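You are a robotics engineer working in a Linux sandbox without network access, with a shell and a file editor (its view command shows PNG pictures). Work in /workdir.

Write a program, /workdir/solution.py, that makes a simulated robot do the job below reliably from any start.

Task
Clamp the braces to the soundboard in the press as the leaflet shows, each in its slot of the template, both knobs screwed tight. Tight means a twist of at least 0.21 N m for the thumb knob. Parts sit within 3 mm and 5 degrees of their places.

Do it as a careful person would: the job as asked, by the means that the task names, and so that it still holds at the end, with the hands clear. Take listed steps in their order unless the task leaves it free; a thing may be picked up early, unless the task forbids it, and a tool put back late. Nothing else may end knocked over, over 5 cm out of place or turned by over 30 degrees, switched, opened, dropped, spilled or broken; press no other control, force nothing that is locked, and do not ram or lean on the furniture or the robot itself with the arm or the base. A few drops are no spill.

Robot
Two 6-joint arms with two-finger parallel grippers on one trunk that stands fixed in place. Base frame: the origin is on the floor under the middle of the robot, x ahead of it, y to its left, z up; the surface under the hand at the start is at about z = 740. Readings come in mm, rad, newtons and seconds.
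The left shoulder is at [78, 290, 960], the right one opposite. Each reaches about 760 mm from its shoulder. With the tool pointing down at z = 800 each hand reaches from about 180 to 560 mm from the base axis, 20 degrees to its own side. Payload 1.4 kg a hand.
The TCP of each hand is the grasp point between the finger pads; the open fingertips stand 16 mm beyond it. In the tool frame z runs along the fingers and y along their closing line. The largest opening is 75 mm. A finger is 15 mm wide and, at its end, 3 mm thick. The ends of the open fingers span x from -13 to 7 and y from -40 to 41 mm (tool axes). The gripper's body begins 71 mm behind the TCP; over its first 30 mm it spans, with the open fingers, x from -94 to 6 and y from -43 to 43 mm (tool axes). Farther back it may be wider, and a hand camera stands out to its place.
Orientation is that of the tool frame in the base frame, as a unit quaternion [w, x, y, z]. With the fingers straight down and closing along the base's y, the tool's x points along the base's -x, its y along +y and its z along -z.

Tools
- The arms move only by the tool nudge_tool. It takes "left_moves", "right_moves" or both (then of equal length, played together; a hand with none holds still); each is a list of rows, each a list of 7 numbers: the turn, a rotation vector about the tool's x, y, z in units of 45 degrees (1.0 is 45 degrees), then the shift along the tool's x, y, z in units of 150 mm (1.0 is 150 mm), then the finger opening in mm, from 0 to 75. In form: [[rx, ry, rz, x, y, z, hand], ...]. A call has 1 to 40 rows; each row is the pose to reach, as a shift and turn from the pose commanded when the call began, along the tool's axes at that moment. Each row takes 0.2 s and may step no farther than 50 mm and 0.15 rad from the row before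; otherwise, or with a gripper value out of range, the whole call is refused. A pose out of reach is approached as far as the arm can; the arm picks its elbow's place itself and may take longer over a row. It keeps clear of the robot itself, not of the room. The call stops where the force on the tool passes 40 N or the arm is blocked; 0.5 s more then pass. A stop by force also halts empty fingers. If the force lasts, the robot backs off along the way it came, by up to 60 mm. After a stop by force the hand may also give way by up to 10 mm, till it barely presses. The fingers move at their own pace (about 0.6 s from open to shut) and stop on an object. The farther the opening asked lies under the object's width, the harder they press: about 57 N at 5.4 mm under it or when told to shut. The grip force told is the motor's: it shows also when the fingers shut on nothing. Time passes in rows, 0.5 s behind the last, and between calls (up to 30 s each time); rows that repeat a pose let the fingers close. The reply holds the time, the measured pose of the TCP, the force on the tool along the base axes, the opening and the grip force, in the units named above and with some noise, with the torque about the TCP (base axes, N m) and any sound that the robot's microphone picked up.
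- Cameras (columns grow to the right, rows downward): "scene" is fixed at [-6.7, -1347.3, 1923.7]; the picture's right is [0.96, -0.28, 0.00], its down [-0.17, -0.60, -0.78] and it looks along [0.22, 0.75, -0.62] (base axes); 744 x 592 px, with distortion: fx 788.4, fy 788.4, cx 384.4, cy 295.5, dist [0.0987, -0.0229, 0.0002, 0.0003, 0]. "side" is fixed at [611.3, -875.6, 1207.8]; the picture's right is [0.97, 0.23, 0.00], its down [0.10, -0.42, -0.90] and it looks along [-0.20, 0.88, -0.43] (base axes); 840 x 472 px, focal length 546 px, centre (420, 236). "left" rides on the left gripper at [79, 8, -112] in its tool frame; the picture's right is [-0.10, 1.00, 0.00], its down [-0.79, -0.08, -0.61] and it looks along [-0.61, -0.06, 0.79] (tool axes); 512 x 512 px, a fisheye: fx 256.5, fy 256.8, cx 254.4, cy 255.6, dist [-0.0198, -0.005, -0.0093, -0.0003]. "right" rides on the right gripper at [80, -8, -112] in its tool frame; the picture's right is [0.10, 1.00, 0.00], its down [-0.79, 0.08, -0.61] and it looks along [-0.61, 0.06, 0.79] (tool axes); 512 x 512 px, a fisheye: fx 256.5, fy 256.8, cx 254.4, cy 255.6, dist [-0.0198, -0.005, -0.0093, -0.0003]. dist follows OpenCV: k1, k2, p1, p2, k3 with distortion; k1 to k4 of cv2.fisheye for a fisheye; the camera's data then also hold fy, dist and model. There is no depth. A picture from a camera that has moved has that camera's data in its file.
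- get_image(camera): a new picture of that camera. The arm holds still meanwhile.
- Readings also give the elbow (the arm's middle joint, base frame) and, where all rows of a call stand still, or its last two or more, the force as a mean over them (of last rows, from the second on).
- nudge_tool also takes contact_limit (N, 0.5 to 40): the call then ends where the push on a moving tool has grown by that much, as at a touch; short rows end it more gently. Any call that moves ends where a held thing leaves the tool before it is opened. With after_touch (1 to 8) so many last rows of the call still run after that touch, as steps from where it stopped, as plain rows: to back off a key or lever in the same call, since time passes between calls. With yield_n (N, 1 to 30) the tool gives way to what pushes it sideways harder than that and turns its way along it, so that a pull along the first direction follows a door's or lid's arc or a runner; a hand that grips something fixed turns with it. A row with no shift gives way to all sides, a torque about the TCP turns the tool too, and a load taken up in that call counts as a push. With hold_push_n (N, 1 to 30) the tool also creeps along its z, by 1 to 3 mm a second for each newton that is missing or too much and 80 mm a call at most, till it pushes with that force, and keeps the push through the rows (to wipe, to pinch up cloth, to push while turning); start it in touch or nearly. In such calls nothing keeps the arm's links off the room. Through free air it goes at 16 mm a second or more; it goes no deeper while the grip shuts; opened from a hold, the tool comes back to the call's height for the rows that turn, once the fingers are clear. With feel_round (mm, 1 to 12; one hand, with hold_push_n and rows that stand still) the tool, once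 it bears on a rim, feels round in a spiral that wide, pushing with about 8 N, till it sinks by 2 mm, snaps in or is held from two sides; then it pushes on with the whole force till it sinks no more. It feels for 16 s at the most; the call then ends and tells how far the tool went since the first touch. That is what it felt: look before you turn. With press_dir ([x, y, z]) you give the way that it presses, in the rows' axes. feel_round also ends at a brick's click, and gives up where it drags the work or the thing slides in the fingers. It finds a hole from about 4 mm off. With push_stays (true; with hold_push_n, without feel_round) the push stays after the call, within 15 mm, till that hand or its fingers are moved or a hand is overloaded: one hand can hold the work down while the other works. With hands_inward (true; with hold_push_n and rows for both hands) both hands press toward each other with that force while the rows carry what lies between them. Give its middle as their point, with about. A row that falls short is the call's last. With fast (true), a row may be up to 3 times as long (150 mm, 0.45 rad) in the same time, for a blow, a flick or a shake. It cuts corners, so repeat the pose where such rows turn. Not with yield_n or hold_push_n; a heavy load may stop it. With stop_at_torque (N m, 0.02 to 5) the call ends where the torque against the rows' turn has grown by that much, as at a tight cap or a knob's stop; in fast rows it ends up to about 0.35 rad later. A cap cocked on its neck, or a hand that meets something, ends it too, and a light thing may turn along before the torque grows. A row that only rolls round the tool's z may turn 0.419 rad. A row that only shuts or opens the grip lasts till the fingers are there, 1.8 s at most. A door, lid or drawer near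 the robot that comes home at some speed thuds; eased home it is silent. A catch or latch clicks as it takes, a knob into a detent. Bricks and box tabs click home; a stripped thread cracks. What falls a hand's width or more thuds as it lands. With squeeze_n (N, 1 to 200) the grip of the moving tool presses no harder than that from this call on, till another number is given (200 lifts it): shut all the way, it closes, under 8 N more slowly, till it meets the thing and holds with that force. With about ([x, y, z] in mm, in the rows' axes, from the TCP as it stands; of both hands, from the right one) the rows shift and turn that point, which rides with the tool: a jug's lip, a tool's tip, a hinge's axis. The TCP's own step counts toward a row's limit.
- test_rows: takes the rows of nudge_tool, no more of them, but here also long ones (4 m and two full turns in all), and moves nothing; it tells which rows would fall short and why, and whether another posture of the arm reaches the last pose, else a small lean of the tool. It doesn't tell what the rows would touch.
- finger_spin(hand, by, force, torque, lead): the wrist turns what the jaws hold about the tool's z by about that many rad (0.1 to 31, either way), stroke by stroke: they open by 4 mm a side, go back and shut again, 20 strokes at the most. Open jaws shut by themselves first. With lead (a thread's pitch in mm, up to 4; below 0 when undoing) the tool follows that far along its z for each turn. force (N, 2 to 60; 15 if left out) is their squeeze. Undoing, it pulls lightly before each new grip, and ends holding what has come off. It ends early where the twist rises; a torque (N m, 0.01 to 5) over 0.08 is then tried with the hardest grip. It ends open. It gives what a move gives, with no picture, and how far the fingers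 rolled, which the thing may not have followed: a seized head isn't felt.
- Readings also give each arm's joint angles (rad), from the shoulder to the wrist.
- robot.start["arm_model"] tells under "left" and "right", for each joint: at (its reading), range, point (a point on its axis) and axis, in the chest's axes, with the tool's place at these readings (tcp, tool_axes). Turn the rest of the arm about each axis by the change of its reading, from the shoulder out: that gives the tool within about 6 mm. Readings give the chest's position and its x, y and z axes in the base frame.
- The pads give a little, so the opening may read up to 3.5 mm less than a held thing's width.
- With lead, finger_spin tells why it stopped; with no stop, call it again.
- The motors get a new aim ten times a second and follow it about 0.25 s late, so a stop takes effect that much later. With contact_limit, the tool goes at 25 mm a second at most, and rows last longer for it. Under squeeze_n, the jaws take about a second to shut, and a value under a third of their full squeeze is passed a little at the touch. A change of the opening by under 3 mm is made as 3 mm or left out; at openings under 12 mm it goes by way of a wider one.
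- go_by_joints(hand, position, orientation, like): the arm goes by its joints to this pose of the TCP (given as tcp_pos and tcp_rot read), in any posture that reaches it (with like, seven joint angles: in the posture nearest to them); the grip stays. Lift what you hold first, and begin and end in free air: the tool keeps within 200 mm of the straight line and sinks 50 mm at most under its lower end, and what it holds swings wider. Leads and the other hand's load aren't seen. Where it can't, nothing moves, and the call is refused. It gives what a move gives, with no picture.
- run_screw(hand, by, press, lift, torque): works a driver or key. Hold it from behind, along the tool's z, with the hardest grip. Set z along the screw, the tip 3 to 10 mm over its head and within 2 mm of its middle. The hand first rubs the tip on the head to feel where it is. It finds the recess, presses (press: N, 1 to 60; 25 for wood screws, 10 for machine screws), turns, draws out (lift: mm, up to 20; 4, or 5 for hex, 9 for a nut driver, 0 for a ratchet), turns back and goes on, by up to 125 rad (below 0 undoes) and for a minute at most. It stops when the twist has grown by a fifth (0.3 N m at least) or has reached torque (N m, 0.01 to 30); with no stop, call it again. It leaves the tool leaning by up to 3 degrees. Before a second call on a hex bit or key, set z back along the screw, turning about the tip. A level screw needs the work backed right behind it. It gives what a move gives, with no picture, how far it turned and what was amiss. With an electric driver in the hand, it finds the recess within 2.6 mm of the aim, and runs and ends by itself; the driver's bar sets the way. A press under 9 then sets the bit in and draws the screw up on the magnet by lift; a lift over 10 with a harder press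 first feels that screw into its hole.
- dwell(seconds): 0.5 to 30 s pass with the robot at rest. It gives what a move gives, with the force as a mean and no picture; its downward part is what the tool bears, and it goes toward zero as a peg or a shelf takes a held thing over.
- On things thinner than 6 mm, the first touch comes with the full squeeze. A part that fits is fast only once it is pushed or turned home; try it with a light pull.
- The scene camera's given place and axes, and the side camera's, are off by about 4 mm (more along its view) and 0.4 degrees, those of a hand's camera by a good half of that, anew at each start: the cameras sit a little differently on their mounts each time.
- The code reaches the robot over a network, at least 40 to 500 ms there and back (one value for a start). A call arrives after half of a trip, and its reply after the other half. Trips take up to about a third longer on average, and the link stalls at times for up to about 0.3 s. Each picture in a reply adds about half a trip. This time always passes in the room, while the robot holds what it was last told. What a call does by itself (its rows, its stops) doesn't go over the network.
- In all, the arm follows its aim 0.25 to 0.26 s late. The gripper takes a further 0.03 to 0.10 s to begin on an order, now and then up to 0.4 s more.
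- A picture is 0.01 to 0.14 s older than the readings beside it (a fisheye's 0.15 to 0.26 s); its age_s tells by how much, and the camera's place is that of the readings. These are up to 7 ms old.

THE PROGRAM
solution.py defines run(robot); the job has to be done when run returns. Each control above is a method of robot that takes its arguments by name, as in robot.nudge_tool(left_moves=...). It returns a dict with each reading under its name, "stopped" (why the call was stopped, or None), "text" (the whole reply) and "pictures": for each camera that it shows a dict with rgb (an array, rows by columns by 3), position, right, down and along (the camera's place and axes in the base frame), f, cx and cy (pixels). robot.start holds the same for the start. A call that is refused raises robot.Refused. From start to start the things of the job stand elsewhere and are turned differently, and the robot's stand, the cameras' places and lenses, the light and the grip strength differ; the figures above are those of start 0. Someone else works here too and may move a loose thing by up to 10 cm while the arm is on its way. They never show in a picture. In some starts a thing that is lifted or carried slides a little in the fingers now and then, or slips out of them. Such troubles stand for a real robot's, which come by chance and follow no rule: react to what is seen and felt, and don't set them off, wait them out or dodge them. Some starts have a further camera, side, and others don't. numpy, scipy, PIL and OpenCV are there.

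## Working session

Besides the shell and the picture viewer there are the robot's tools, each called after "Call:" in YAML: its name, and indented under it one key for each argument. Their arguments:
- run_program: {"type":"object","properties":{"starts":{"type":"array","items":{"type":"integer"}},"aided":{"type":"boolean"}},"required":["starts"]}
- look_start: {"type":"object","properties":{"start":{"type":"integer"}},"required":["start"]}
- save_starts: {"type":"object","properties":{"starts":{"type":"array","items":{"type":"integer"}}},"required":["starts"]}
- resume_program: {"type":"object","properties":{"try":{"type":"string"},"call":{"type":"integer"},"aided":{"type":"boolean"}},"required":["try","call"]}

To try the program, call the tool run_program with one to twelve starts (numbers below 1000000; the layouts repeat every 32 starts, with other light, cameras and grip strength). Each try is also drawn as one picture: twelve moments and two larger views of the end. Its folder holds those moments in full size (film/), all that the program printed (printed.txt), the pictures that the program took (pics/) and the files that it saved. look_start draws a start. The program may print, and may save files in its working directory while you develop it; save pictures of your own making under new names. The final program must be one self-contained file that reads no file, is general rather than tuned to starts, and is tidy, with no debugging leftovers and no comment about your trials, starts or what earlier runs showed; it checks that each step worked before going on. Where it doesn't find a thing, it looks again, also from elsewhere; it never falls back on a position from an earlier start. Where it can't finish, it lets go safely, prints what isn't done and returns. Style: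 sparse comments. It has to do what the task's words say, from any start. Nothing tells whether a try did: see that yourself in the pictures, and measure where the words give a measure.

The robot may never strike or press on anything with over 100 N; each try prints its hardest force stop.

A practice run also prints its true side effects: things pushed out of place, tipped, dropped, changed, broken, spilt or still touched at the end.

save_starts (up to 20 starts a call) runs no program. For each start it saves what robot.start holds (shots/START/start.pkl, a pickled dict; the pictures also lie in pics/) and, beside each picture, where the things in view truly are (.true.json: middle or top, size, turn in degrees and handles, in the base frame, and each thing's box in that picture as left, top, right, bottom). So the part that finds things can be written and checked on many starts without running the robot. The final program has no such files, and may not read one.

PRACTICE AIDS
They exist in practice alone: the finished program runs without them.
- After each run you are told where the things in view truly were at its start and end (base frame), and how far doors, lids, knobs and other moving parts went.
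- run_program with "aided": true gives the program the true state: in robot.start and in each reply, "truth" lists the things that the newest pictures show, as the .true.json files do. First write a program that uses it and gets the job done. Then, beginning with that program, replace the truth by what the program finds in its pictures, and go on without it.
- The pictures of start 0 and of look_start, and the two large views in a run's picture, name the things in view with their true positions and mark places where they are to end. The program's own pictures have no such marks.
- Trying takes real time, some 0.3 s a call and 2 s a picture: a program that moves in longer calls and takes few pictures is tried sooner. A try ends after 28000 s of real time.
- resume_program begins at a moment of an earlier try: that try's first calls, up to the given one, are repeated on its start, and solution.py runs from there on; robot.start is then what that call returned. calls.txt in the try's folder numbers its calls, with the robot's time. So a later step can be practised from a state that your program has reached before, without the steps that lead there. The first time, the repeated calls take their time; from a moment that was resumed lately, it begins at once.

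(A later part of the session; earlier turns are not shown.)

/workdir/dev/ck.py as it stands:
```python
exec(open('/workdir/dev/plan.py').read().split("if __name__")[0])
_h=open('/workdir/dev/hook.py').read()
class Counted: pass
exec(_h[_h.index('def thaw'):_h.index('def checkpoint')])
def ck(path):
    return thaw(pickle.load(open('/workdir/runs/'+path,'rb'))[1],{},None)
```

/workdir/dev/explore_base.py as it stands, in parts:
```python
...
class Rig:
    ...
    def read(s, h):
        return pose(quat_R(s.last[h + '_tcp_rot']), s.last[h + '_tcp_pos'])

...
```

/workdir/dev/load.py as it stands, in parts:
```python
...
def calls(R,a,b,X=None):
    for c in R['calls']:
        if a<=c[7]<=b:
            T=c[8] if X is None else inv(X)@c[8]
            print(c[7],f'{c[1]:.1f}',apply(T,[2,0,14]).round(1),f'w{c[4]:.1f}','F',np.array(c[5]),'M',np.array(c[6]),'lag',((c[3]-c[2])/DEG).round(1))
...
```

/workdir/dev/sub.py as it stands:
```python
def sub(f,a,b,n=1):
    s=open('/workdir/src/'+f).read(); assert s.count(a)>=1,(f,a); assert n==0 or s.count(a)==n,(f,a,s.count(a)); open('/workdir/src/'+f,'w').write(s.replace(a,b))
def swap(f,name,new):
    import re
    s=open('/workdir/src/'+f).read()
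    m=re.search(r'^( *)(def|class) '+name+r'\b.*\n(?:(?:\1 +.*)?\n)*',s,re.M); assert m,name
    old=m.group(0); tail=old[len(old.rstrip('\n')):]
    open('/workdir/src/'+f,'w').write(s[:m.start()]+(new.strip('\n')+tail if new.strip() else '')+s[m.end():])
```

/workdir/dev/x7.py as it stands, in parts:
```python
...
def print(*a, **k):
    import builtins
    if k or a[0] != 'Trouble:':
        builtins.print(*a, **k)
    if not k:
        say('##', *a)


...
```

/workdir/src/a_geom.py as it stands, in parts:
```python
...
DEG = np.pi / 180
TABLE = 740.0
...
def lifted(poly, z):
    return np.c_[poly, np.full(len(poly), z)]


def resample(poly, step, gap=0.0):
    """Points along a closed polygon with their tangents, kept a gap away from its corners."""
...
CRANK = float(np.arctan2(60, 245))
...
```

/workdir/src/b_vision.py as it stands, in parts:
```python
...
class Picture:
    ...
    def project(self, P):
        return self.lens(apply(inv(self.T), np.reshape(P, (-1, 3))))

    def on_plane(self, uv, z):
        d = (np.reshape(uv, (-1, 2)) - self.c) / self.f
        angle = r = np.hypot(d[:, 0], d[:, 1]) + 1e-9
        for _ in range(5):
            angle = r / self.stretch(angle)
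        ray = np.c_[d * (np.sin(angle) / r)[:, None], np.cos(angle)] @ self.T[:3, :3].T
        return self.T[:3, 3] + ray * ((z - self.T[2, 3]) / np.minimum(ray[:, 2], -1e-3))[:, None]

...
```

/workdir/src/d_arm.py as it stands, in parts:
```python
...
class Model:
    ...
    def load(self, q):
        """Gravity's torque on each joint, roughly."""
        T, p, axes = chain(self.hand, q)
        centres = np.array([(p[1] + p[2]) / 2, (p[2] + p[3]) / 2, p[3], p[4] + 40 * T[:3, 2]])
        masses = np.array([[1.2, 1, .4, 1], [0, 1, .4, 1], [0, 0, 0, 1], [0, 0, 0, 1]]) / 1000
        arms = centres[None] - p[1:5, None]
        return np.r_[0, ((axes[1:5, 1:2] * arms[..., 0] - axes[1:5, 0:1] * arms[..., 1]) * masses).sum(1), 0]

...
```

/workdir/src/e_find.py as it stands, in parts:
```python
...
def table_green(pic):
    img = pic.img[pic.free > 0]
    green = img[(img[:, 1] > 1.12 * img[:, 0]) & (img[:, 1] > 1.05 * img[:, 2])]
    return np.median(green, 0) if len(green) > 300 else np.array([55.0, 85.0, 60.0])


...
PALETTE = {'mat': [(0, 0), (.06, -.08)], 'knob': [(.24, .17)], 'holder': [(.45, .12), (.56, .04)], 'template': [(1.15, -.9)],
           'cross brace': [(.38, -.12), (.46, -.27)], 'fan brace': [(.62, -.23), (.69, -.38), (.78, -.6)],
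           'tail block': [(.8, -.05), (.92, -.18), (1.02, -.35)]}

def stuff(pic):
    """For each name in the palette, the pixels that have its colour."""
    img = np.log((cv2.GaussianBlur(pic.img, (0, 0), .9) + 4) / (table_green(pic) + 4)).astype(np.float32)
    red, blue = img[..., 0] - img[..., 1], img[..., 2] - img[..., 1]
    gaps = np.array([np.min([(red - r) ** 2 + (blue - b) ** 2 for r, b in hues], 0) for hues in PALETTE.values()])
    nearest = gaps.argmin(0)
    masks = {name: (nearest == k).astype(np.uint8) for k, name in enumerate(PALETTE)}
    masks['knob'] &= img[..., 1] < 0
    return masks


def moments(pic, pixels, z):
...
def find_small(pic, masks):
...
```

```bash
cd /workdir && ls; ls -d */048* | head -20; cat dev/st.py; cat dev/hook.py; cat dev/x7.py; cat mk.sh
```

```text
__pycache__
dev
mk.sh
old
pics
runs
shots
solution.py
src
start0
t1.py
t2.py
v1.png
runs/048_start192
runs/048_start193
runs/048_start196
runs/048_start197
runs/048_start200
runs/048_start203
runs/048_start205
runs/048_start209
runs/048_start210
runs/048_start212
runs/048_start216
runs/048_start217
exec(open('/workdir/dev/ck.py').read())
_l=open('/workdir/dev/load.py').read(); exec(_l[_l.index('def load'):])
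import re,ast
def cases(runs):
    out=[]
    for d in sorted(sum([glob.glob(f'/workdir/runs/{r}_start*') for r in runs],[])):
        run=d.split('/')[-1]; R=pickle.load(open(d+'/rec.pkl','rb')); L=open(d+'/log.txt').read().split('\n'); done=0; seen=[]
        for k,l in enumerate(L):
            done+='] done ' in l
            m=re.search(r"c(\d+) p(\d+)\] STRAY '(.*)' (\[.*?\]) (\[.*\]) TRUTH",l)
            if m:
                p=int(m[2]); name=m[3]; point=np.array(ast.literal_eval(m[4]))
                def tr(i): return [t for t in R['pics'][i]['truth'] or [] if t['name']==name]
                T={tuple(np.round(t['centre'])):t for i in range(p-2,min(p+2,len(R['pics']))) for t in tr(i) if not (abs(t['centre'][2]-774)<1 and t['tilt']<3)}
                out.append(dict(run=run,p=p,name=name,point=point,found=ast.literal_eval(m[5]),truth=list(T.values()),done=done,call=int(m[1])))
    return out
def targets(runs):
    seen=set(); out=[]; cache={}
    for c in cases(runs):
        R=cache.setdefault(c['run'],None) or pickle.load(open(f"/workdir/runs/{c['run']}/rec.pkl",'rb')); cache[c['run']]=R
        for t in R['pics'][c['p']]['truth'] or []:
            P=np.array(t['centre']); key=(c['run'],tuple(np.round(P/6)))
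            if t['name']==c['name'] and not (t['tilt']<2 and abs(P[2]-748)<1) and not (abs(P[2]-774)<1 and t['tilt']%180<3) and key not in seen and np.linalg.norm(P[:2]-c['point'][:2])<175:
                seen.add(key); out.append(dict(c,P=P,tilt=t['tilt'],hit=any(np.linalg.norm(np.array(f[1])-P)<14 for f in c['found'])))
    return out


import pickle, time, os, copy, traceback
np.set_printoptions(precision=2, suppress=True, linewidth=170)
REC = {'pics': [], 'calls': [], 'notes': []}
_look, _note = Arm.look, Arm.note
NOW = {'t': 0.0, 'call': 0, 'reply': None}


def say(*a):
    with open('log.txt', 'a') as f:
        print(f"[{NOW['t']:.0f}s c{NOW['call']} p{len(REC['pics']) - 1}]", *a, file=f)


def look_(self):
    pic = _look(self)
    REC['pics'].append(dict(hand=self.hand, q=pic.q, T=pic.T, cov=pic.cov, width=self.width, mount=self.model.mount, eye=self.model.eye(),
                            gains=self.gains, f=pic.f, c=pic.c, k=pic.k, t=NOW['t'], call=NOW['call'], fits=[], truth=NOW.get('truth')))
    pic.rec = REC['pics'][-1]
    return pic


def note_(self, reply):
    _note(self, reply)
    NOW['t'], NOW['reply'] = reply['t'], reply
    REC['calls'].append((self.hand, reply['t'], self.q.copy(), getattr(self, 'aim', self.q).copy(), self.width, reply[self.hand + '_force'], reply[self.hand + '_ft_torque'], NOW['call'], self.model.tool(self.q)))
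    for line in reply.get('text', '').split('\n'):
        if 'sound' in line or 'heard' in line:
            say(line)


Arm.look, Arm.note = look_, note_
_fit = Fit.__init__


def fit_(self, pic, E, guess, cov, reach=None):
    _fit(self, pic, E, guess, cov, reach)
    if hasattr(pic, 'rec'):
        pic.rec['fits'].append(dict(E=len(E.P), top=round(float(E.P[:, 2].max()), 1), guess=guess, cov=cov, C=self.C, good=self.good, share=self.share))


Fit.__init__ = fit_


class Counted:
    def __init__(self, robot):
        self.robot, self.start, self.Refused = robot, robot.start, robot.Refused

    def __getattr__(self, name):
        f = getattr(self.robot, name)

        def call(**kw):
            r = f(**kw)
            NOW['call'] += 1
            if 'truth' in r:
                NOW['truth'] = r['truth']
            return r
        return call


def dump():
    pickle.dump(REC, open('rec.pkl', 'wb'))


def freeze(o, memo):
    if isinstance(o, Shape):
        return ('@shape', o.name, o.top)
    if isinstance(o, Counted):
        return ('@robot',)
    if isinstance(o, Picture):
        return ('@pic', cv2.imencode('.jpg', np.clip(o.img * .8, 0, 255).astype(np.uint8), [1, 95])[1], {k: v for k, v in o.__dict__.items() if k not in ('img', 'rec')})
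    if isinstance(o, (list, tuple)):
        return type(o)(freeze(v, memo) for v in o)
    if isinstance(o, dict):
        return {freeze(k, memo): freeze(v, memo) for k, v in o.items()}
    if type(o).__name__ in globals() and hasattr(o, '__dict__'):
        if id(o) in memo:
            return ('@ref', id(o))
        memo.add(id(o))
        return ('@obj', id(o), type(o).__name__, freeze(o.__dict__, memo))
    return o


def thaw(o, memo, robot):
    if isinstance(o, tuple) and o and isinstance(o[0], str) and o[0][:1] == '@':
        if o[0] == '@shape':
            return next(s for s in [v for v in globals().values() if isinstance(v, Shape)] + [*UPRIGHT.values(), *LYING.values()] if (s.name, s.top) == o[1:])
        if o[0] == '@pic':
            pic = object.__new__(Picture)
            pic.__dict__.update(o[2], img=cv2.imdecode(o[1], 1).astype(np.float32) / .8)
            return pic
        if o[0] == '@robot':
            return robot
        if o[0] == '@ref':
            return memo[o[1]]
        memo[o[1]] = new = object.__new__(globals()[o[2]])
        new.__dict__.update(thaw(o[3], memo, robot))
        return new
    if isinstance(o, (list, tuple)):
        return type(o)(thaw(v, memo, robot) for v in o)
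    if isinstance(o, dict):
        return {thaw(k, memo, robot): thaw(v, memo, robot) for k, v in o.items()}
    return o


def checkpoint(b, name):
    pickle.dump((NOW['call'], freeze(b, set())), open(f'ck_{name}.pkl', 'wb'))



def restored(robot, cls):
    robot = Counted(robot)
    if 'STATE' not in globals():
        return cls(robot), True
    import base64, zlib
    NOW['call'], state = pickle.loads(zlib.decompress(base64.b64decode(STATE)))
    b = thaw(state, {}, robot)
    b.__class__ = cls
    for arm in b.arms.values():
        arm.__dict__.setdefault('gains', 1.0)
    return b, False


_send = Arm.send
REC['sends'] = []


def send_(self, aims, pace=1.0, **options):
    before, aim = self.q.copy(), self.aim.copy()
    try:
        return _send(self, aims, pace, **options)
    finally:
        r = NOW['reply']
        REC['sends'].append(dict(hand=self.hand, q0=before, aim0=aim, aims=np.clip(aims, Q_MIN, Q_MAX), q=self.q.copy(), pace=pace, call=NOW['call'], t=NOW['t'],
                                 held=self.held.shape.name if self.held else None, F=r[self.hand + '_force'], M=r[self.hand + '_ft_torque'], opt=options))


Arm.send = send_


def traced(cls, name, after):
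    f = getattr(cls, name)

    def g(self, *a, **k):
        c = NOW['call']
        r = f(self, *a, **k)
        after(self, r, NOW['call'] - c, *a, **k)
        return r
    setattr(cls, name, g)


def _heights(self, r, n, arm, level, keys):
    say('   keys', r.ravel(), 'shares', [round(f['share'], 2) for f in REC['pics'][-1]['fits']])


traced(Hands, 'offsets', _heights)
traced(Arm, 'mend', lambda self, r, n, measure, within, tries: within < .6 and say('   mend', n, measure()[0]))
traced(Hands, 'take', lambda self, r, n, arm, thing, grasp, *a: say('took', f'@{arm.tool()[0, 3]:.0f},{arm.tool()[1, 3]:.0f} lean {np.linalg.norm(rvec(grasp.A[:3, :3] @ grasp.G[:3, :3].T)) / DEG:.0f}', thing.shape.name, arm.hand, 'tilt', grasp.tilt, apply(grasp.G, [2, 0, 14]), 'span', round(grasp.span, 1), 'width', round(arm.width, 1), 'calls', n))

traced(Bench, 'scan', lambda self, r, n, pic: say('scan', pic.T[:2, 3].round(), [f"{t.shape.name[:4]}{t.shape.top}@{t.X[0, 3]:.0f},{t.X[1, 3]:.0f} {t.trust:.2f}" for t in r]))

_rub = Hands.rub


def rub_(self, arm, seat, offsets, enough):
    out, r = [str((inv(seat) @ arm.tool() @ arm.held.X)[:3, 3].round(1)) + ':'] * bool(len(offsets)), False
    for o in offsets:
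        r = _rub(self, arm, seat, [o], enough)
        out.append(str((inv(seat) @ arm.tool() @ arm.held.X)[:3, 3].round(1)))
        if r:
            break
    out and say('   rub', r, *out)
    return r


Hands.rub = rub_


def truth_of(name):
    return [(np.round(t['centre']).astype(int).tolist(), round(t['yaw']), round(t['tilt'])) for t in NOW.get('truth') or [] if name in t['name'] and 'rest' not in t['name']]


traced(Hands, 'proud', lambda self, r, n, arm, thing, *a: say('proud', thing.shape.name, round(r, 1), [round(f['share'], 2) for f in REC['pics'][-1]['fits']], [t for t in truth_of(thing.shape.name) if t[0][2] > 758]))
traced(Hands, 'turn_knob', lambda self, r, n, arm, seat, grasp, start, end, step, idle: say('   stroke', arm.hand, grasp.tilt, round(start / DEG), round(end / DEG), f'most {r:.2f} idle {np.median(idle):.2f} calls {n}'))
traced(Job, "find_again", lambda self, r, n, thing, trial: say('again', thing.shape.name, untwist(thing.X), truth_of(thing.shape.name)))


def print(*a, **k):
    import builtins
    if k or a[0] != 'Trouble:':
        builtins.print(*a, **k)
    if not k:
        say('##', *a)


def run(robot):
    b, fresh = restored(robot, Job)
    for key, value in dict(scanned=set(), work=None, idle={}, done=0).items():
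        b.__dict__.setdefault(key, value)
    for t in b.things:
        t.__dict__.setdefault('origin', t.X)
    b.done = globals().get('FIRST', b.done)
    steps = list(b.steps())[:globals().get('LAST', 99)]
    steps = [(n, (lambda *a: None) if k in globals().get('SKIP', ()) else f, a) for k, (n, f, a) in enumerate(steps)]
    t0 = time.time()
    try:
        while b.done < len(steps) and b.attempt(*steps[b.done][1:], robot.Refused):
            b.done += 1
            say('done', steps[b.done - 1][0], f'real {time.time() - t0:.0f}')
            checkpoint(b, str(b.done))
        b.attempt(b.withdraw, (), robot.Refused)
        print('left:', [s[0] for s in steps[b.done:]][:1], f'real {time.time() - t0:.0f}')
    except Exception:
        say(traceback.format_exc()[-900:])
        print('crash')
    finally:
        dump()


_sound = Hands.sound


def sound_(self, arm, base, beside):
    before = arm.held.X[:3, 3].copy()
    _sound(self, arm, base, beside)
    say('   sound', arm.held.X[:3, 3] - before)


Hands.sound = sound_
traced(Job, 'stand_up', lambda self, r, n, thing: say('stood', r.shape.top, truth_of(thing.shape.name)))
traced(Hands, 'put', lambda self, r, n, arm, X: say('put', untwist(X)))
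_foot = foot_side


def foot_side(pic, fit, shape):
    r = _foot(pic, fit, shape)
    say('   foot', r, 'eye', inv(fit.C)[:3, 3], [round(f['share'], 2) for f in pic.rec['fits']], round(yaw_of(fit.X) / DEG), [t for t in truth_of(shape.name) if t[2] > 45])
    return r
traced(Hands, 'track_press', lambda self, r, n, arm: say('press', self.press.X[:2, 3], round(yaw_of(self.press.X) / DEG, 1), [round(f['share'], 2) for f in REC['pics'][-1]['fits']], truth_of('orange')))
traced(Hands, 'draw_press', lambda self, r, n, d: say('drew', d, n))

traced(Bench, 'resting', lambda self, r, n, pic, patch: r[1] > 18 and r[2] > 5 and say('   patch', r[0][:3, 3].round(), round(yaw_of(r[0]) / DEG), round(r[1]), round(r[2]), 'far', round(np.linalg.norm(pic.T[:3, 3] - r[0][:3, 3]))))
traced(Hands, 'seize', lambda self, r, n, arm, thing, grasp, wider=3: wider > 3 and say('   SEIZE', r, round(arm.width, 1), 'tip', apply(arm.tool(), (2, 0, 14)).round(), 'low', grasp.low, 'tilt', grasp.tilt, 'open', grasp.opening, truth_of(thing.shape.name)))
#!/bin/bash
# mk.sh [x7[,more]] [checkpoint]
cd /workdir; cat src/*.py > solution.py
if [ -n "$1" ]; then cat dev/hook.py >> solution.py; for f in ${1//,/ }; do cat dev/$f.py >> solution.py; done; fi
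if [ -n "$2" ]; then python3 - "$2" <<'PY'
import sys,zlib,base64,pickle
d=open('runs/'+sys.argv[1],'rb').read(); print('resume at call',pickle.loads(d)[0])
open('solution.py','a').write('\nSTATE = %r\n'%base64.b64encode(zlib.compress(d)))
PY
fi
python3 -m py_compile solution.py && wc -l solution.py
python3 -m pyflakes solution.py 2>/dev/null | head
```

```bash
cd /workdir && cat dev/ck.py dev/load.py; cat dev/tr.sh; cat dev/reach.py; ls runs/048_start192; grep -n "scan" runs/048_start192/log.txt | head -30
```

```text
exec(open('/workdir/dev/plan.py').read().split("if __name__")[0])
_h=open('/workdir/dev/hook.py').read()
class Counted: pass
exec(_h[_h.index('def thaw'):_h.index('def checkpoint')])
def ck(path):
    return thaw(pickle.load(open('/workdir/runs/'+path,'rb'))[1],{},None)
exec(open('/workdir/dev/e.py').read().replace('__file__','"/workdir/dev/e.py"'))
def load(run):
    R=pickle.load(open(f'/workdir/runs/{run}/rec.pkl','rb'))
    files=[f for f in sorted(glob.glob(f'/workdir/runs/{run}/pics/*.png'),key=lambda f:int(os.path.basename(f).split('_')[0])) if not os.path.basename(f).startswith('000') and ('left' in f or 'right' in f)]
    def get(i):
        m=R['pics'][i]
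        f=files[i-len(R['pics'])]
        pic=Picture(dict(rgb=cv2.imread(f)[...,::-1],f=m['f'][0],fy=m['f'][1],cx=m['c'][0],cy=m['c'][1],dist=m['k']),m.get('gains',1.0))
        pic.T,pic.cov,pic.q,pic.hand,pic.meta=m['T'],m['cov'],m['q'],m['hand'],m
        return pic.without(pic.shadow(finger_lumps(m['width'])+BODY,inv(m['mount']),2))
    return R,get
def truth(start):
    out={}
    for f in glob.glob(f'/workdir/shots/{start%32}/pics/*.true.json'):
        d=json.load(open(f))
        for t in (d['things'] if isinstance(d,dict) and 'things' in d else d):
            out[json.dumps({k:v for k,v in t.items() if 'box' not in k},sort_keys=True)]=t
    return list(out.values())
def crop(pic,items,uv,half=40,k=3,gain=1.5,label='',mask=False):
    im=draw(pic,items,k,gain,mask); im=np.pad(im,((half*k,half*k),(half*k,half*k),(0,0)))
    x,y=(np.clip(511-np.round(uv),0,511)*k).astype(int); im=im[y:y+2*half*k,x:x+2*half*k].copy()
    cv2.putText(im,label,(2,12),0,.42,(255,255,0),1)
    return im
def shapes_by_len():
    return {len(s.edges.P):s for s in [PRESS,BOARD,TEMPLATE,CAUL,KNOB,*LYING.values(),*UPRIGHT.values()]}
def shown(get,i,k=2,only=None,gain=1.4):
    pic=get(i); S=shapes_by_len()
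    return draw(pic,[(S[f['E']].edges.coloured((0,0,0)),f['C']) for f in pic.meta['fits'] if f['E'] in S and (only is None or S[f['E']] in only)],k,gain,label=str(i))
def calls(R,a,b,X=None):
    for c in R['calls']:
        if a<=c[7]<=b:
            T=c[8] if X is None else inv(X)@c[8]
            print(c[7],f'{c[1]:.1f}',apply(T,[2,0,14]).round(1),f'w{c[4]:.1f}','F',np.array(c[5]),'M',np.array(c[6]),'lag',((c[3]-c[2])/DEG).round(1))
def held_view(run,ids,half=60,k=4,both=False):
    R,get=load(run); S=shapes_by_len(); out=[]
    for i in ids:
        pic=get(i); F=pic.meta['fits']
        items=[(S[f['E']].edges.coloured((0,0,0)),f['C']) for f in F if f["E"] in S]
        out.append(crop(pic,items if both else items[:1],pic.lens(F[0]['C'][None,:3,3])[0],half,k,1.4,f'{run[4:]} {i}'))
    return out
def over_view(run,ids,half=70,k=3):
    R,get=load(run); S=shapes_by_len(); out=[]
    for i in ids:
        pic=get(i); F=pic.meta['fits']; H=[f for f in F if f['E'] in S and S[f['E']] in SMALL]
        items=[(S[H[0]['E']].edges.coloured((0,0,0)),H[0]['C'])] if H else []
        items+=[(TEMPLATE.edges,f['C']) for f in F if f['E'] not in S and f['E']>200]
        out.append(crop(pic,items,pic.lens((H or F)[0]['C'][None,:3,3])[0],half,k,1.4,f'{run[4:]} {i}'))
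    return out
#!/bin/bash
# troubles of a run, with repeats folded
for d in /workdir/runs/$1_start*; do echo "== $(basename $d) $(grep -c . $d/log.txt) lines"; grep -E "##|Error|File" $d/log.txt | sed -e 's/## Trouble: //' -e 's/; the commanded pose.*//' -e 's/the \(left\|right\) arm was stopped: //' | awk '{k=$0; sub(/^\[[^]]*\] /,"",k); if(k==last){n++} else {if(n)printf " (+%d)",n; if(NR>1)printf "\n"; printf "  %s",substr($0,1,150); n=0}; last=k} END{if(n)printf " (+%d)",n; printf "\n"}'; done
exec(open('/workdir/dev/st.py').read())
J=ck('048_start196/ck_5.pkl'); M=[J.arms['right'].model]
def rmax(shape,grasps,yaw,b=-15*DEG):
    lo,hi,best=560,800,None
    while hi-lo>2:
        r=(lo+hi)/2; X=flat(*(SHOULDER['right'][:2]+r*rz(b)[:2,0]),TABLE,b+yaw)
        g,s=takeable(M,grasps,X,PLINTH)
        if g: lo=r; best=g[0]
        else: hi=r
    return round(lo),best
def table(extra=lambda s:[]):
    for s in SMALL:
        out=[rmax(s,s.grasps+s.rough+extra(s),y*DEG) for y in range(0,180 if s is not KNOB else 15,15)]
        print(s.name[:5],s.top,[r for r,g in out])
if __name__=='__main__': table()
calls.txt
ck_1.pkl
ck_2.pkl
ck_3.pkl
ck_4.pkl
ck_5.pkl
ck_6.pkl
film
film.png
log.txt
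pics
printed.txt
rec.pkl
solution.py
19:[223s c123 p45] scan [ 269. -458.] ['cros16@318,-334 0.86', 'fan 16@600,-401 0.80', 'fan 16@492,-388 0.74']
20:[223s c123 p45] scan [ 398. -442.] ['fan 16@597,-403 0.85', 'fan 16@613,-183 0.76', 'tail16@697,-230 0.69']
21:[223s c123 p45] scan [ 476. -425.] ['fan 16@597,-403 0.88']
22:[223s c123 p45] scan [ 258. -258.] ['fan 16@491,-390 0.80', 'fan 16@615,-181 0.76']
23:[223s c123 p45] scan [ 415. -255.] ['fan 16@612,-180 0.81', 'fan 16@490,-389 0.82', 'tail16@698,-227 0.71']
24:[223s c123 p45] scan [ 447. -265.] ['fan 16@614,-181 0.88']
25:[223s c123 p45] scan [272. -46.] []
26:[223s c123 p45] scan [368. -91.] []
27:[223s c123 p45] scan [ 455. -110.] ['tail16@699,-225 0.74']
28:[223s c123 p45] scan [266. 239.] ['knob17@593,434 0.65']
29:[223s c123 p45] scan [422. 241.] ['knob17@596,431 0.70']
30:[223s c123 p45] scan [457. 253.] []
31:[223s c123 p45] scan [274. 455.] ['knob17@516,577 0.68']
32:[223s c123 p45] scan [405. 439.] ['knob17@514,581 0.74', 'knob17@595,433 0.72']
33:[223s c123 p45] scan [451. 411.] ['knob17@596,433 0.75']
35:[231s c126 p46] scan [ 281. -324.] ['fan 16@492,-391 0.83', 'cros16@318,-335 0.87', 'cros16@246,-254 0.73']
50:[332s c179 p58] scan [ 208. -259.] []
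51:[335s c181 p59] scan [ 220. -282.] []
54:[347s c188 p61] scan [ 196. -266.] []
60:[404s c222 p77] scan [ 272. -455.] []
61:[407s c224 p78] scan [ 400. -444.] []
62:[410s c226 p79] scan [ 475. -424.] []
63:[414s c228 p80] scan [ 258. -256.] []
64:[416s c230 p81] scan [ 413. -256.] []
65:[419s c232 p82] scan [ 447. -266.] []
66:[423s c234 p83] scan [272. -47.] []
67:[426s c236 p84] scan [369. -91.] []
68:[429s c238 p85] scan [ 455. -110.] []
69:[437s c241 p86] scan [268. 239.] []
70:[440s c243 p87] scan [421. 241.] []
```

```bash
cd /workdir && cat > /tmp/a.py <<'E'
exec(open('/workdir/dev/st.py').read())
R,get=load('048_start192')
ims=[]
for i in (46,58,59,61):
    p=get(i); m=stuff(p)
    im=np.clip(p.img*1.3,0,255).astype(np.uint8)
    lab=np.zeros_like(im)
    for n,c in (('mat',(0,120,0)),('cross brace',(255,255,0)),('holder',(120,120,120)),('fan brace',(255,120,0)),('tail block',(255,0,0)),('knob',(0,0,255))):
        lab[(m[n]&p.free)>0]=c
    ims+= [im[::-1,::-1],lab[::-1,::-1]]
im=np.vstack([np.hstack(ims[0::2]),np.hstack(ims[1::2])])
cv2.imwrite('/tmp/v.png',im[...,::-1])
E
python3 /tmp/a.py
```

```text
(no output)
```

View /tmp/v.png

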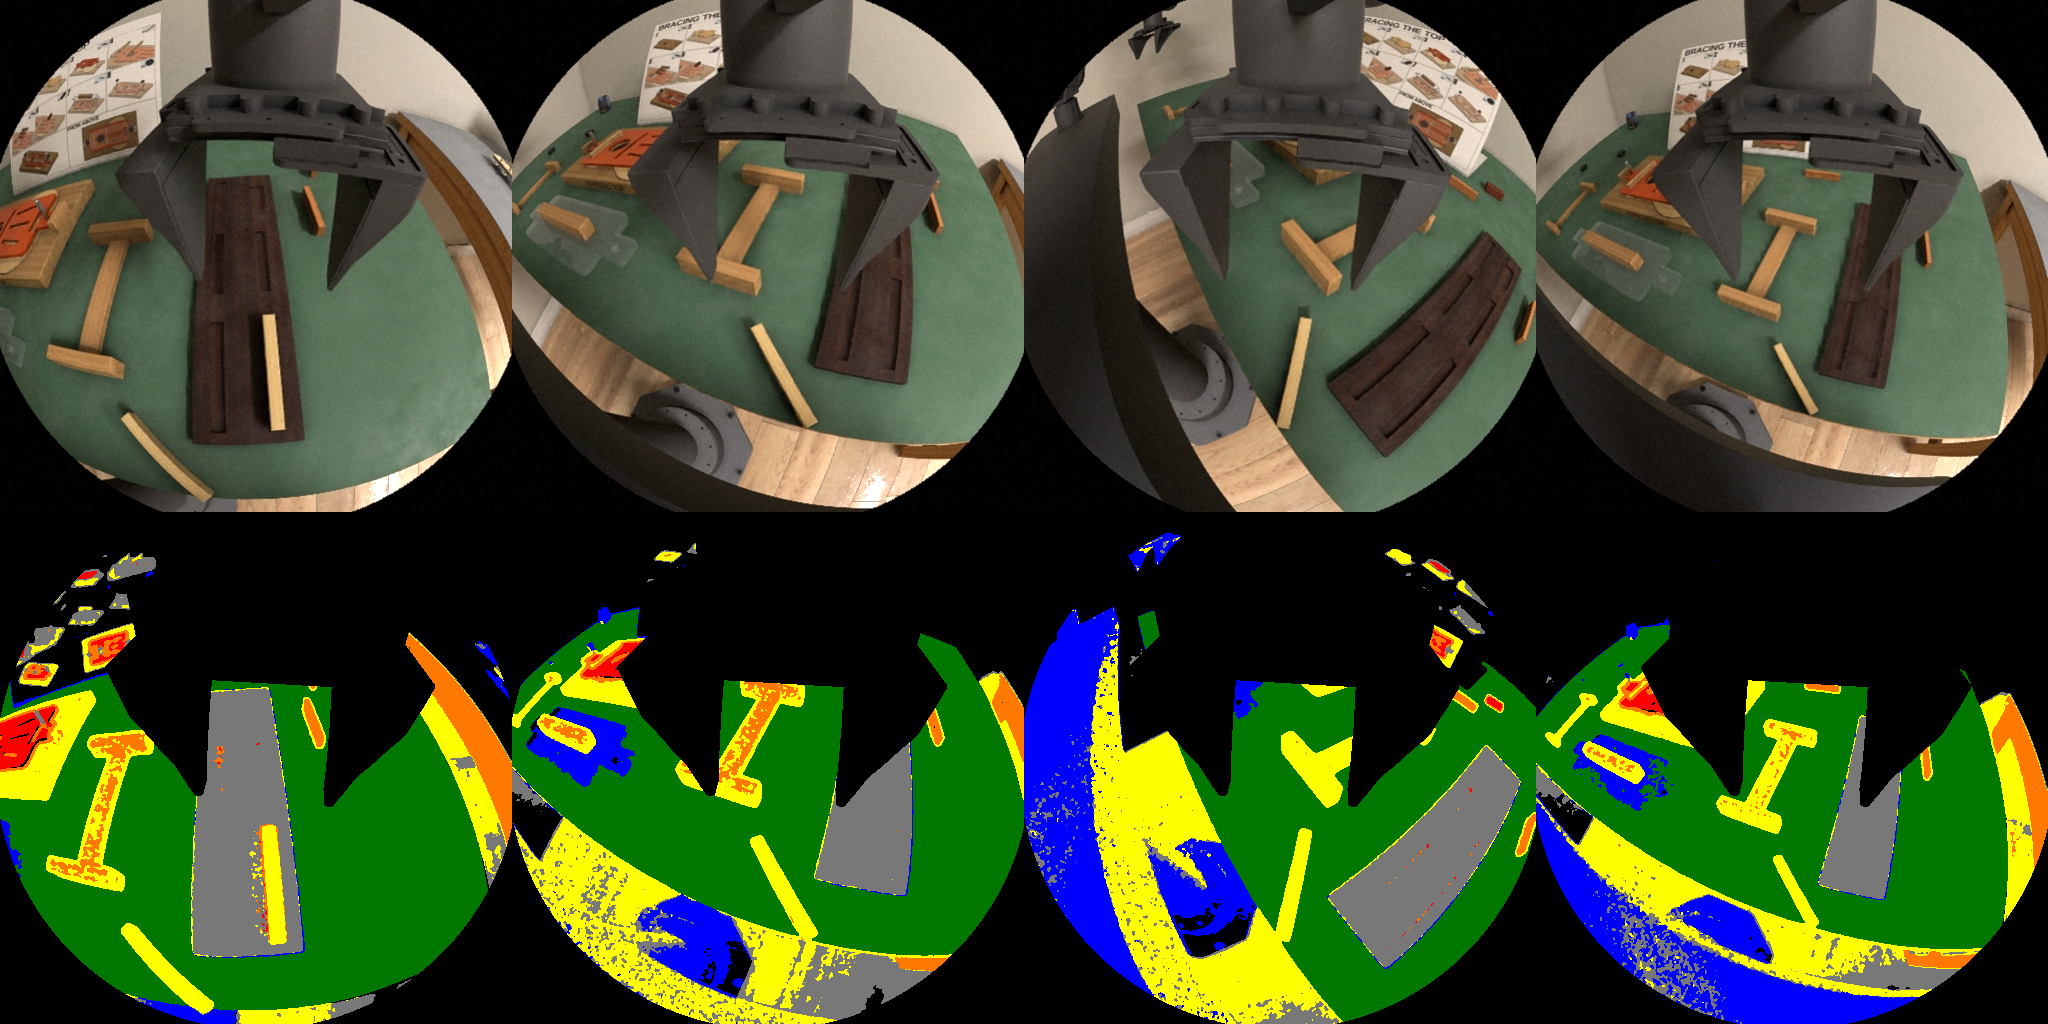

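```bash
cd /workdir && cp -r src old/src_ctx14a && cat > /tmp/e.py <<'E'
exec(open('dev/sub.py').read())
swap('e_find.py','stuff','''def stuff(pic):
    """For each name in the palette, the pixels on the table that have its colour."""
    img = np.log((cv2.GaussianBlur(pic.img, (0, 0), .9) + 4) / (table_green(pic) + 4)).astype(np.float32)
    red, blue = img[..., 0] - img[..., 1], img[..., 2] - img[..., 1]
    gaps = np.array([np.min([(red - r) ** 2 + (blue - b) ** 2 for r, b in hues], 0) for hues in PALETTE.values()])
    nearest = gaps.argmin(0)
    table = table_top(pic, (nearest == 0) & pic.free)
    masks = {name: (nearest == k) & table for k, name in enumerate(PALETTE)}
    masks['knob'] &= img[..., 1] < 0
    return masks
''')
sub('e_find.py','def stuff(pic):','''def table_top(pic, mat):
    """The pixels within the outline of the mat; the floor beyond has the colour of wood."""
    mask, pixels = np.zeros_like(mat), cv2.findNonZero(cv2.erode(mat, np.ones((5, 5))))
    if pixels is not None:
        hull = cv2.convexHull(np.clip(pic.on_plane(pixels, TABLE)[:, :2], -1200, 1200).astype(np.float32))[:, 0]
        cv2.fillPoly(mask, [np.round(pic.project(lifted(resample(hull, 4)[0], TABLE))).astype(np.int32)], 1)
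    return mask


def stuff(pic):''')
E
python3 /tmp/e.py && python3 /tmp/a.py && cat > /tmp/b.py <<'E'
exec(open('/workdir/dev/st.py').read())
R,get=load('048_start192')
for i in (46,58,59,61,80):
    p=get(i); m=stuff(p)
    print(i,[(f.shape.name,f.shape.top,f.X[:2,3].round(),round(f.merit,2)) for f in find_small(p,m)])
E
python3 /tmp/b.py
```

```text
46 [('fan brace', 16, array([ 492., -391.]), np.float64(0.95)), ('cross brace', 16, array([ 318., -335.]), np.float64(0.95)), ('cross brace', 16, array([ 246., -254.]), np.float64(0.8))]
58 [('cross brace', 16, array([ 245., -253.]), np.float64(0.96)), ('fan brace', 16, array([ 493., -390.]), np.float64(0.79))]
59 [('cross brace', 16, array([ 246., -252.]), np.float64(1.0)), ('fan brace', 16, array([ 493., -389.]), np.float64(0.86)), ('fan brace', 7, array([ 628., -178.]), np.float64(0.69))]
61 [('cross brace', 16, array([ 245., -252.]), np.float64(0.98)), ('fan brace', 16, array([ 492., -388.]), np.float64(0.84))]
80 [('fan brace', 16, array([ 491., -391.]), np.float64(0.95)), ('fan brace', 16, array([ 615., -182.]), np.float64(0.95)), ('cross brace', 16, array([ 245., -253.]), np.float64(0.95)), ('fan brace', 16, array([ 599., -404.]), np.float64(0.61))]
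```

View /tmp/v.png

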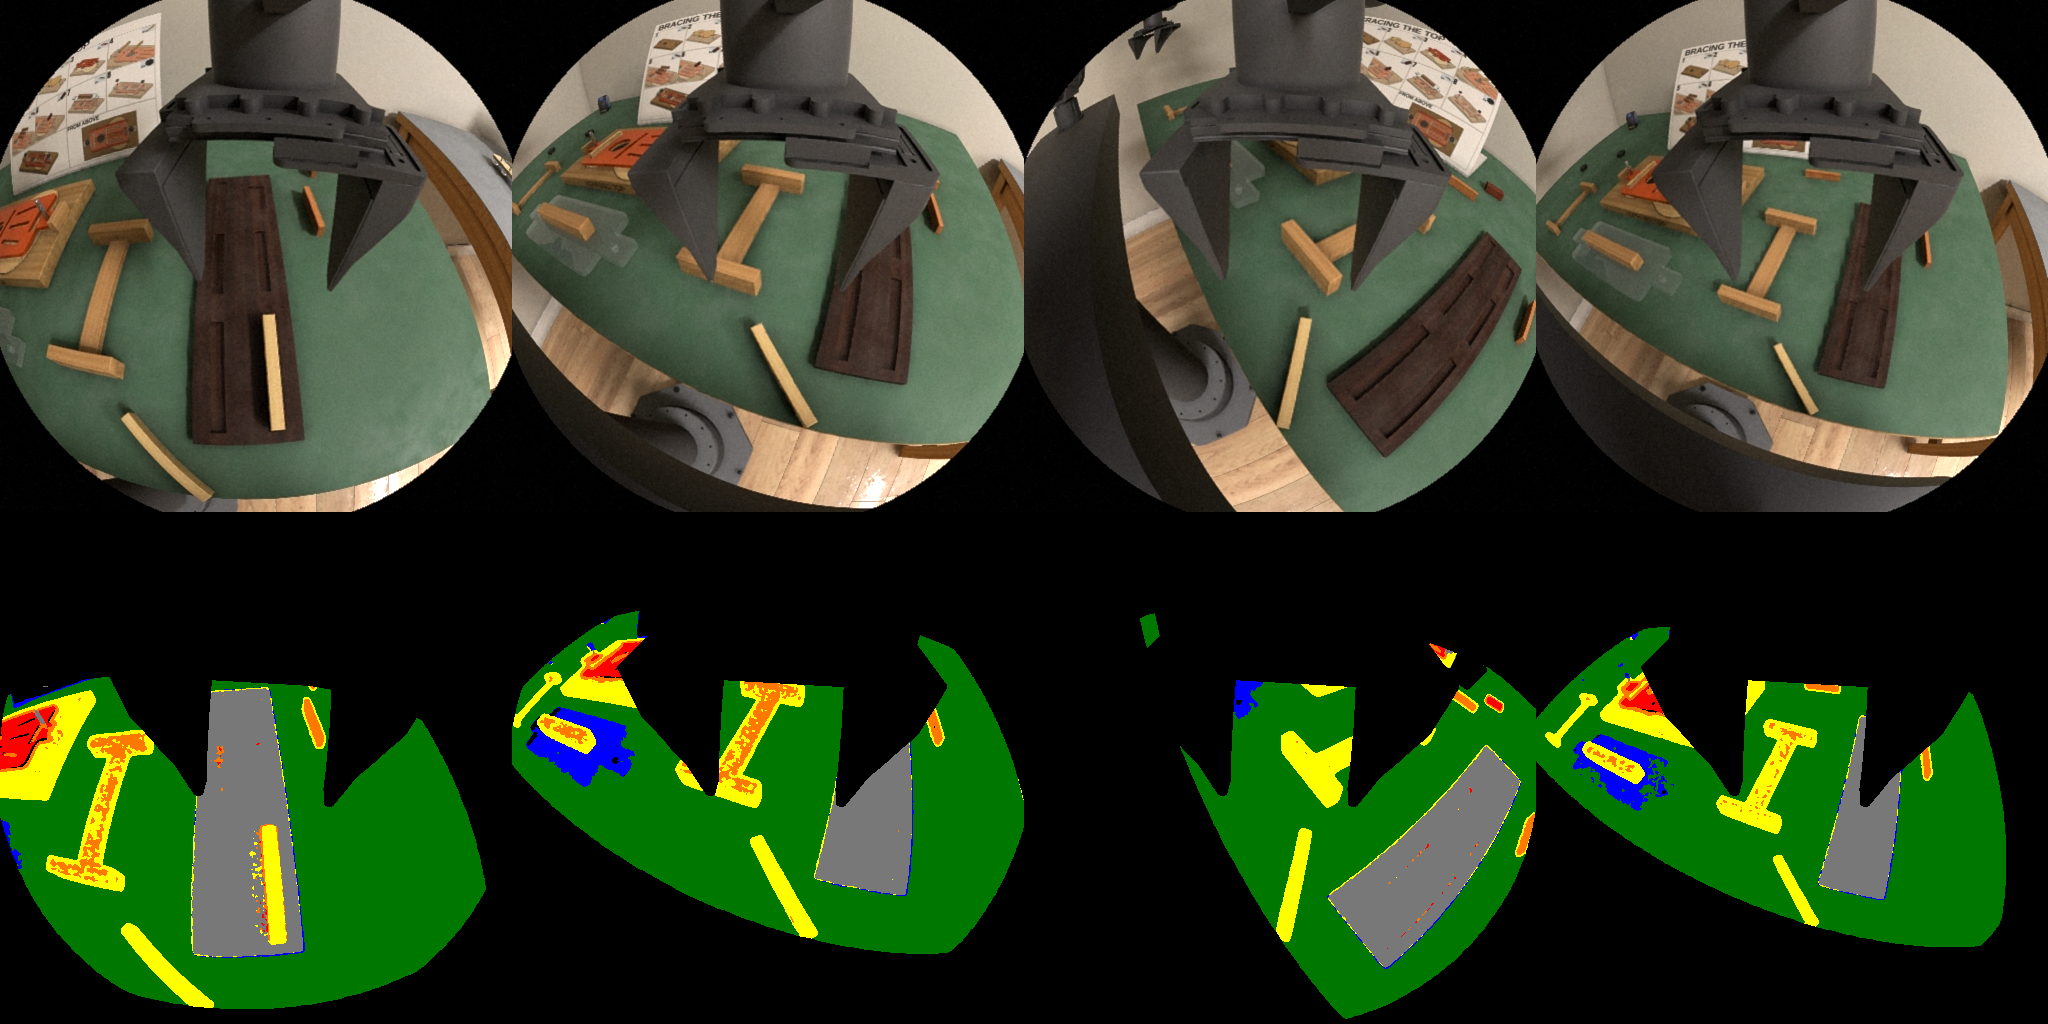

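```bash
cd /workdir && cat > /tmp/e.py <<'E'
exec(open('dev/sub.py').read())
sub('e_find.py','''    mask, pixels = np.zeros_like(mat), cv2.findNonZero(cv2.erode(mat, np.ones((5, 5))))
    if pixels is not None:''','''    mask, pixels = np.zeros_like(mat), np.argwhere(cv2.erode(mat, np.ones((5, 5))))[:, ::-1]
    if len(pixels) > 100:''')
E
python3 /tmp/e.py; python3 /tmp/b.py | cut -c1-150; grep -nE "##|took|done" runs/048_start196/log.txt | tail -30 | cut -c1-170
```

```text
46 [('fan brace', 16, array([ 492., -391.]), np.float64(0.95)), ('cross brace', 16, array([ 318., -335.]), np.float64(0.95)), ('cross brace', 16, arra
58 [('cross brace', 16, array([ 245., -253.]), np.float64(0.96)), ('fan brace', 16, array([ 493., -390.]), np.float64(0.79))]
59 [('cross brace', 16, array([ 246., -252.]), np.float64(1.0)), ('fan brace', 16, array([ 493., -389.]), np.float64(0.86)), ('fan brace', 7, array([ 
61 [('cross brace', 16, array([ 245., -252.]), np.float64(0.98)), ('fan brace', 16, array([ 492., -388.]), np.float64(0.84))]
80 [('fan brace', 16, array([ 491., -391.]), np.float64(0.95)), ('fan brace', 16, array([ 615., -182.]), np.float64(0.95)), ('cross brace', 16, array(
3:[78s c44 p16] took @603,356 lean 0 soundboard left tilt 30 [36.11 36.92 -2.27] span 30.6 width 32.1 calls 8
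5:[102s c58 p18] took @579,387 lean 0 soundboard left tilt 35 [84.82 32.57 -1.99] span 55.5 width 54.0 calls 7
15:[159s c92 p27] done the soundboard real 108
16:[182s c104 p29] took @485,-188 lean 0 template right tilt 50 [-25.    32.7    3.12] span 55.8 width 54.0 calls 11
27:[246s c133 p38] done the template real 170
43:[291s c164 p53] done finding the small parts real 204
45:[314s c175 p56] took @405,-482 lean 0 cross brace right tilt 0 [ 0.   0.  10.5] span 9.0 width 8.1 calls 8
47:[348s c192 p58] took @352,-147 lean 0 cross brace left tilt 30 [ 0.    0.   12.73] span 9.0 width 7.8 calls 8
57:[380s c214 p64] done cross brace 1 real 264
59:[406s c225 p67] took @477,-459 lean 0 cross brace right tilt 0 [ 0.   0.  10.5] span 9.0 width 8.1 calls 8
61:[443s c243 p69] took @354,-147 lean 0 cross brace left tilt 35 [ 0.    0.   13.01] span 9.0 width 7.8 calls 11
71:[477s c266 p75] done cross brace 2 real 330
73:[502s c277 p78] took @548,-460 lean 0 fan brace right tilt 45 [ 0.    0.   13.45] span 68.0 width 67.0 calls 8
96:[634s c344 p93] done fan brace 1 real 474
98:[656s c355 p96] took @548,-312 lean 0 fan brace right tilt 40 [ 0.    0.   13.25] span 68.0 width 67.0 calls 9
109:[704s c382 p103] done fan brace 2 real 536
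111:[728s c395 p106] took @659,-489 lean 8 fan brace right tilt 48 [20.    0.    9.65] span 7.0 width 5.9 calls 11
113:[765s c413 p108] took @360,229 lean 0 fan brace left tilt 35 [ 0.    0.   13.01] span 68.0 width 67.0 calls 9
124:[796s c436 p115] done fan brace 3 real 610
126:[830s c449 p117] ## Trouble: the fingers missed the tail block
131:[844s c458 p120] ## Trouble: the tail block cannot be reached
157:[942s c511 p139] ## Trouble: the fingers missed the tail block
180:[1009s c552 p157] ## Trouble: the tail block cannot be reached
202:[1078s c593 p175] ## Trouble: the tail block cannot be reached
219:[1146s c634 p193] ## Trouble: the tail block cannot be reached
240:[1214s c675 p211] ## Trouble: the tail block cannot be reached
264:[1282s c716 p229] ## Trouble: the tail block cannot be reached
281:[1350s c757 p247] ## Trouble: the tail block cannot be reached
306:[1418s c798 p265] ## Trouble: the tail block cannot be reached
307:[1429s c802 p265] ## left: ['tail block 1'] real 1044
```

```bash
cd /workdir && cat > /tmp/c.py <<'E'
exec(open('/workdir/dev/st.py').read())
R,get=load('048_start196')
for s in R['sends']:
    if 438<=s['call']<=450: print(s['call'],f"{s['t']:.1f}",'q',(s['q']/DEG).round(1),'aim',(s['aims'][-1]/DEG).round(1),'moveaim',(s['aims'][max(0,len(s['aims'])-4)]/DEG).round(1),len(s['aims']))
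calls(R,438,450)
print(CRANK/DEG)
print([ (t['name'],t['centre'],t['yaw']) for t in R['pics'][117]['truth'] or [] if 'tail' in t['name']])
E
python3 /tmp/c.py
```

```text
438 805.1 q [ 6.4 74.8 26.7 34.2 91.8  2.5] aim [ 6.  75.1 25.2 34.7 91.4  2.1] moveaim [ 6.5 76.8 25.2 33.5 92.3  2.8] 4
440 809.1 q [ 5.2 72.1 32.4 25.3 92.7  2.6] aim [ 5.1 72.5 31.4 25.7 92.5  3. ] moveaim [ 4.6 70.8 32.2 24.5 93.5  3. ] 4
442 813.2 q [ 5.5 77.1 39.6 13.8 92.   2.5] aim [ 5.5 76.8 38.9 13.8 91.8  2.5] moveaim [ 6.  78.5 39.8 12.6 90.9  2.5] 12
443 815.9 q [ 5.6 76.5 40.1 13.  92.   2.2] aim [ 5.6 76.6 39.1 13.6 92.   2.3] moveaim [ 5.6 74.9 39.1 12.4 92.   1.6] 8
444 818.2 q [ 5.5 77.4 40.4 12.1 91.6  2.8] aim [ 5.5 77.8 38.9 12.9 91.7  2.5] moveaim [ 5.  79.5 38.1 11.7 90.8  3.2] 8
445 820.5 q [ 5.6 77.5 39.2 12.5 92.1  2.6] aim [ 5.6 77.3 39.8 12.4 92.   2.5] moveaim [ 5.6 77.3 39.8 12.4 92.9  1.8] 8
446 823.1 q [ 5.6 77.5 38.3 13.1 92.2  2.6] aim [ 5.7 78.  38.6 13.1 92.4  2.5] moveaim [ 5.7 79.7 38.6 14.3 93.3  2.5] 8
447 825.7 q [ 5.5 78.2 38.6 13.4 92.2  2.3] aim [ 5.6 78.4 37.7 13.9 92.2  2.2] moveaim [ 5.6 80.2 37.7 15.  92.2  1.6] 8
448 828.3 q [ 5.6 78.2 38.6 13.3 92.2  2.3] aim [ 5.6 78.4 37.7 13.9 92.2  2.2] moveaim [ 5.6 78.4 37.7 13.9 92.2  2.2] 2
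449 829.7 q [ 5.6 78.2 38.6 13.3 92.2  2.3] aim [ 5.6 78.4 37.7 13.9 92.2  2.2] moveaim [ 5.6 78.4 37.7 13.9 92.2  2.2] 2
450 831.0 q [ 5.6 78.2 38.6 13.3 92.2  2.3] aim [ 5.6 78.4 37.7 13.9 92.2  2.2] moveaim [ 5.6 78.4 37.7 13.9 92.2  2.2] 2
438 805.1 [ 728.9 -234.1  823.5] w75.1 F [4.  0.8 0.2] M [0.03 0.02 0.  ] lag [-50.8 -59.5  70.1  34.2  -1.   -1.3]
440 809.1 [ 748.6 -250.   838.9] w75.1 F [4.1 0.5 0.2] M [-0.06  0.    0.02] lag [ 0.8  3.  -7.2  9.4 -1.4 -0.5]
442 813.2 [ 745.7 -244.1  761.1] w54.0 F [ 7.4  0.9 -1.6] M [-0.01  0.04  0.  ] lag [-0.4 -4.6 -8.2 11.9  0.5  0.5]
443 815.9 [ 748.  -243.6  766.3] w54.0 F [ 0.   0.7 -1.8] M [-0.02  0.01 -0.03] lag [-0.1  0.2 -1.2  0.8 -0.3  0.3]
444 818.2 [ 747.2 -242.5  757.5] w54.0 F [ 2.5 -0.3 -0.6] M [ 0.    0.05 -0.02] lag [ 0.1 -0.7 -1.2  1.5  0.4 -0.5]
445 820.5 [ 750.8 -242.7  763.8] w54.0 F [-5.3  0.2  0.1] M [ 0.01 -0.07  0.01] lag [-0.1  0.3 -0.3  0.4 -0.4 -0. ]
446 823.1 [ 752.6 -243.3  768.6] w54.0 F [1.5 0.1 0. ] M [ 0.01 -0.03  0.01] lag [-0.  -0.2  1.6 -0.7 -0.2 -0.1]
447 825.7 [ 747.5 -244.7  756.4] w54.0 F [ 1.5  0.3 -1.6] M [ 0.02  0.01 -0.02] lag [ 0.1 -0.3  0.  -0.3  0.2  0.2]
448 828.3 [ 747.9 -244.2  756.7] w0.0 F [ 0.   0.1 -1. ] M [-0.06  0.05 -0.02] lag [ 0.   0.2 -0.9  0.6  0.  -0. ]
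449 829.7 [ 748.  -244.1  756.8] w53.7 F [ 0.4 -0.2 -0.3] M [-0.02 -0.02  0.01] lag [ 0.   0.2 -0.9  0.6  0.  -0. ]
450 831.0 [ 748.  -244.2  756.8] w61.8 F [-0.1  0.9  0.1] M [-0.03 -0.02 -0.01] lag [ 0.   0.2 -0.9  0.6  0.  -0. ]
13.760785111791238
[]
```

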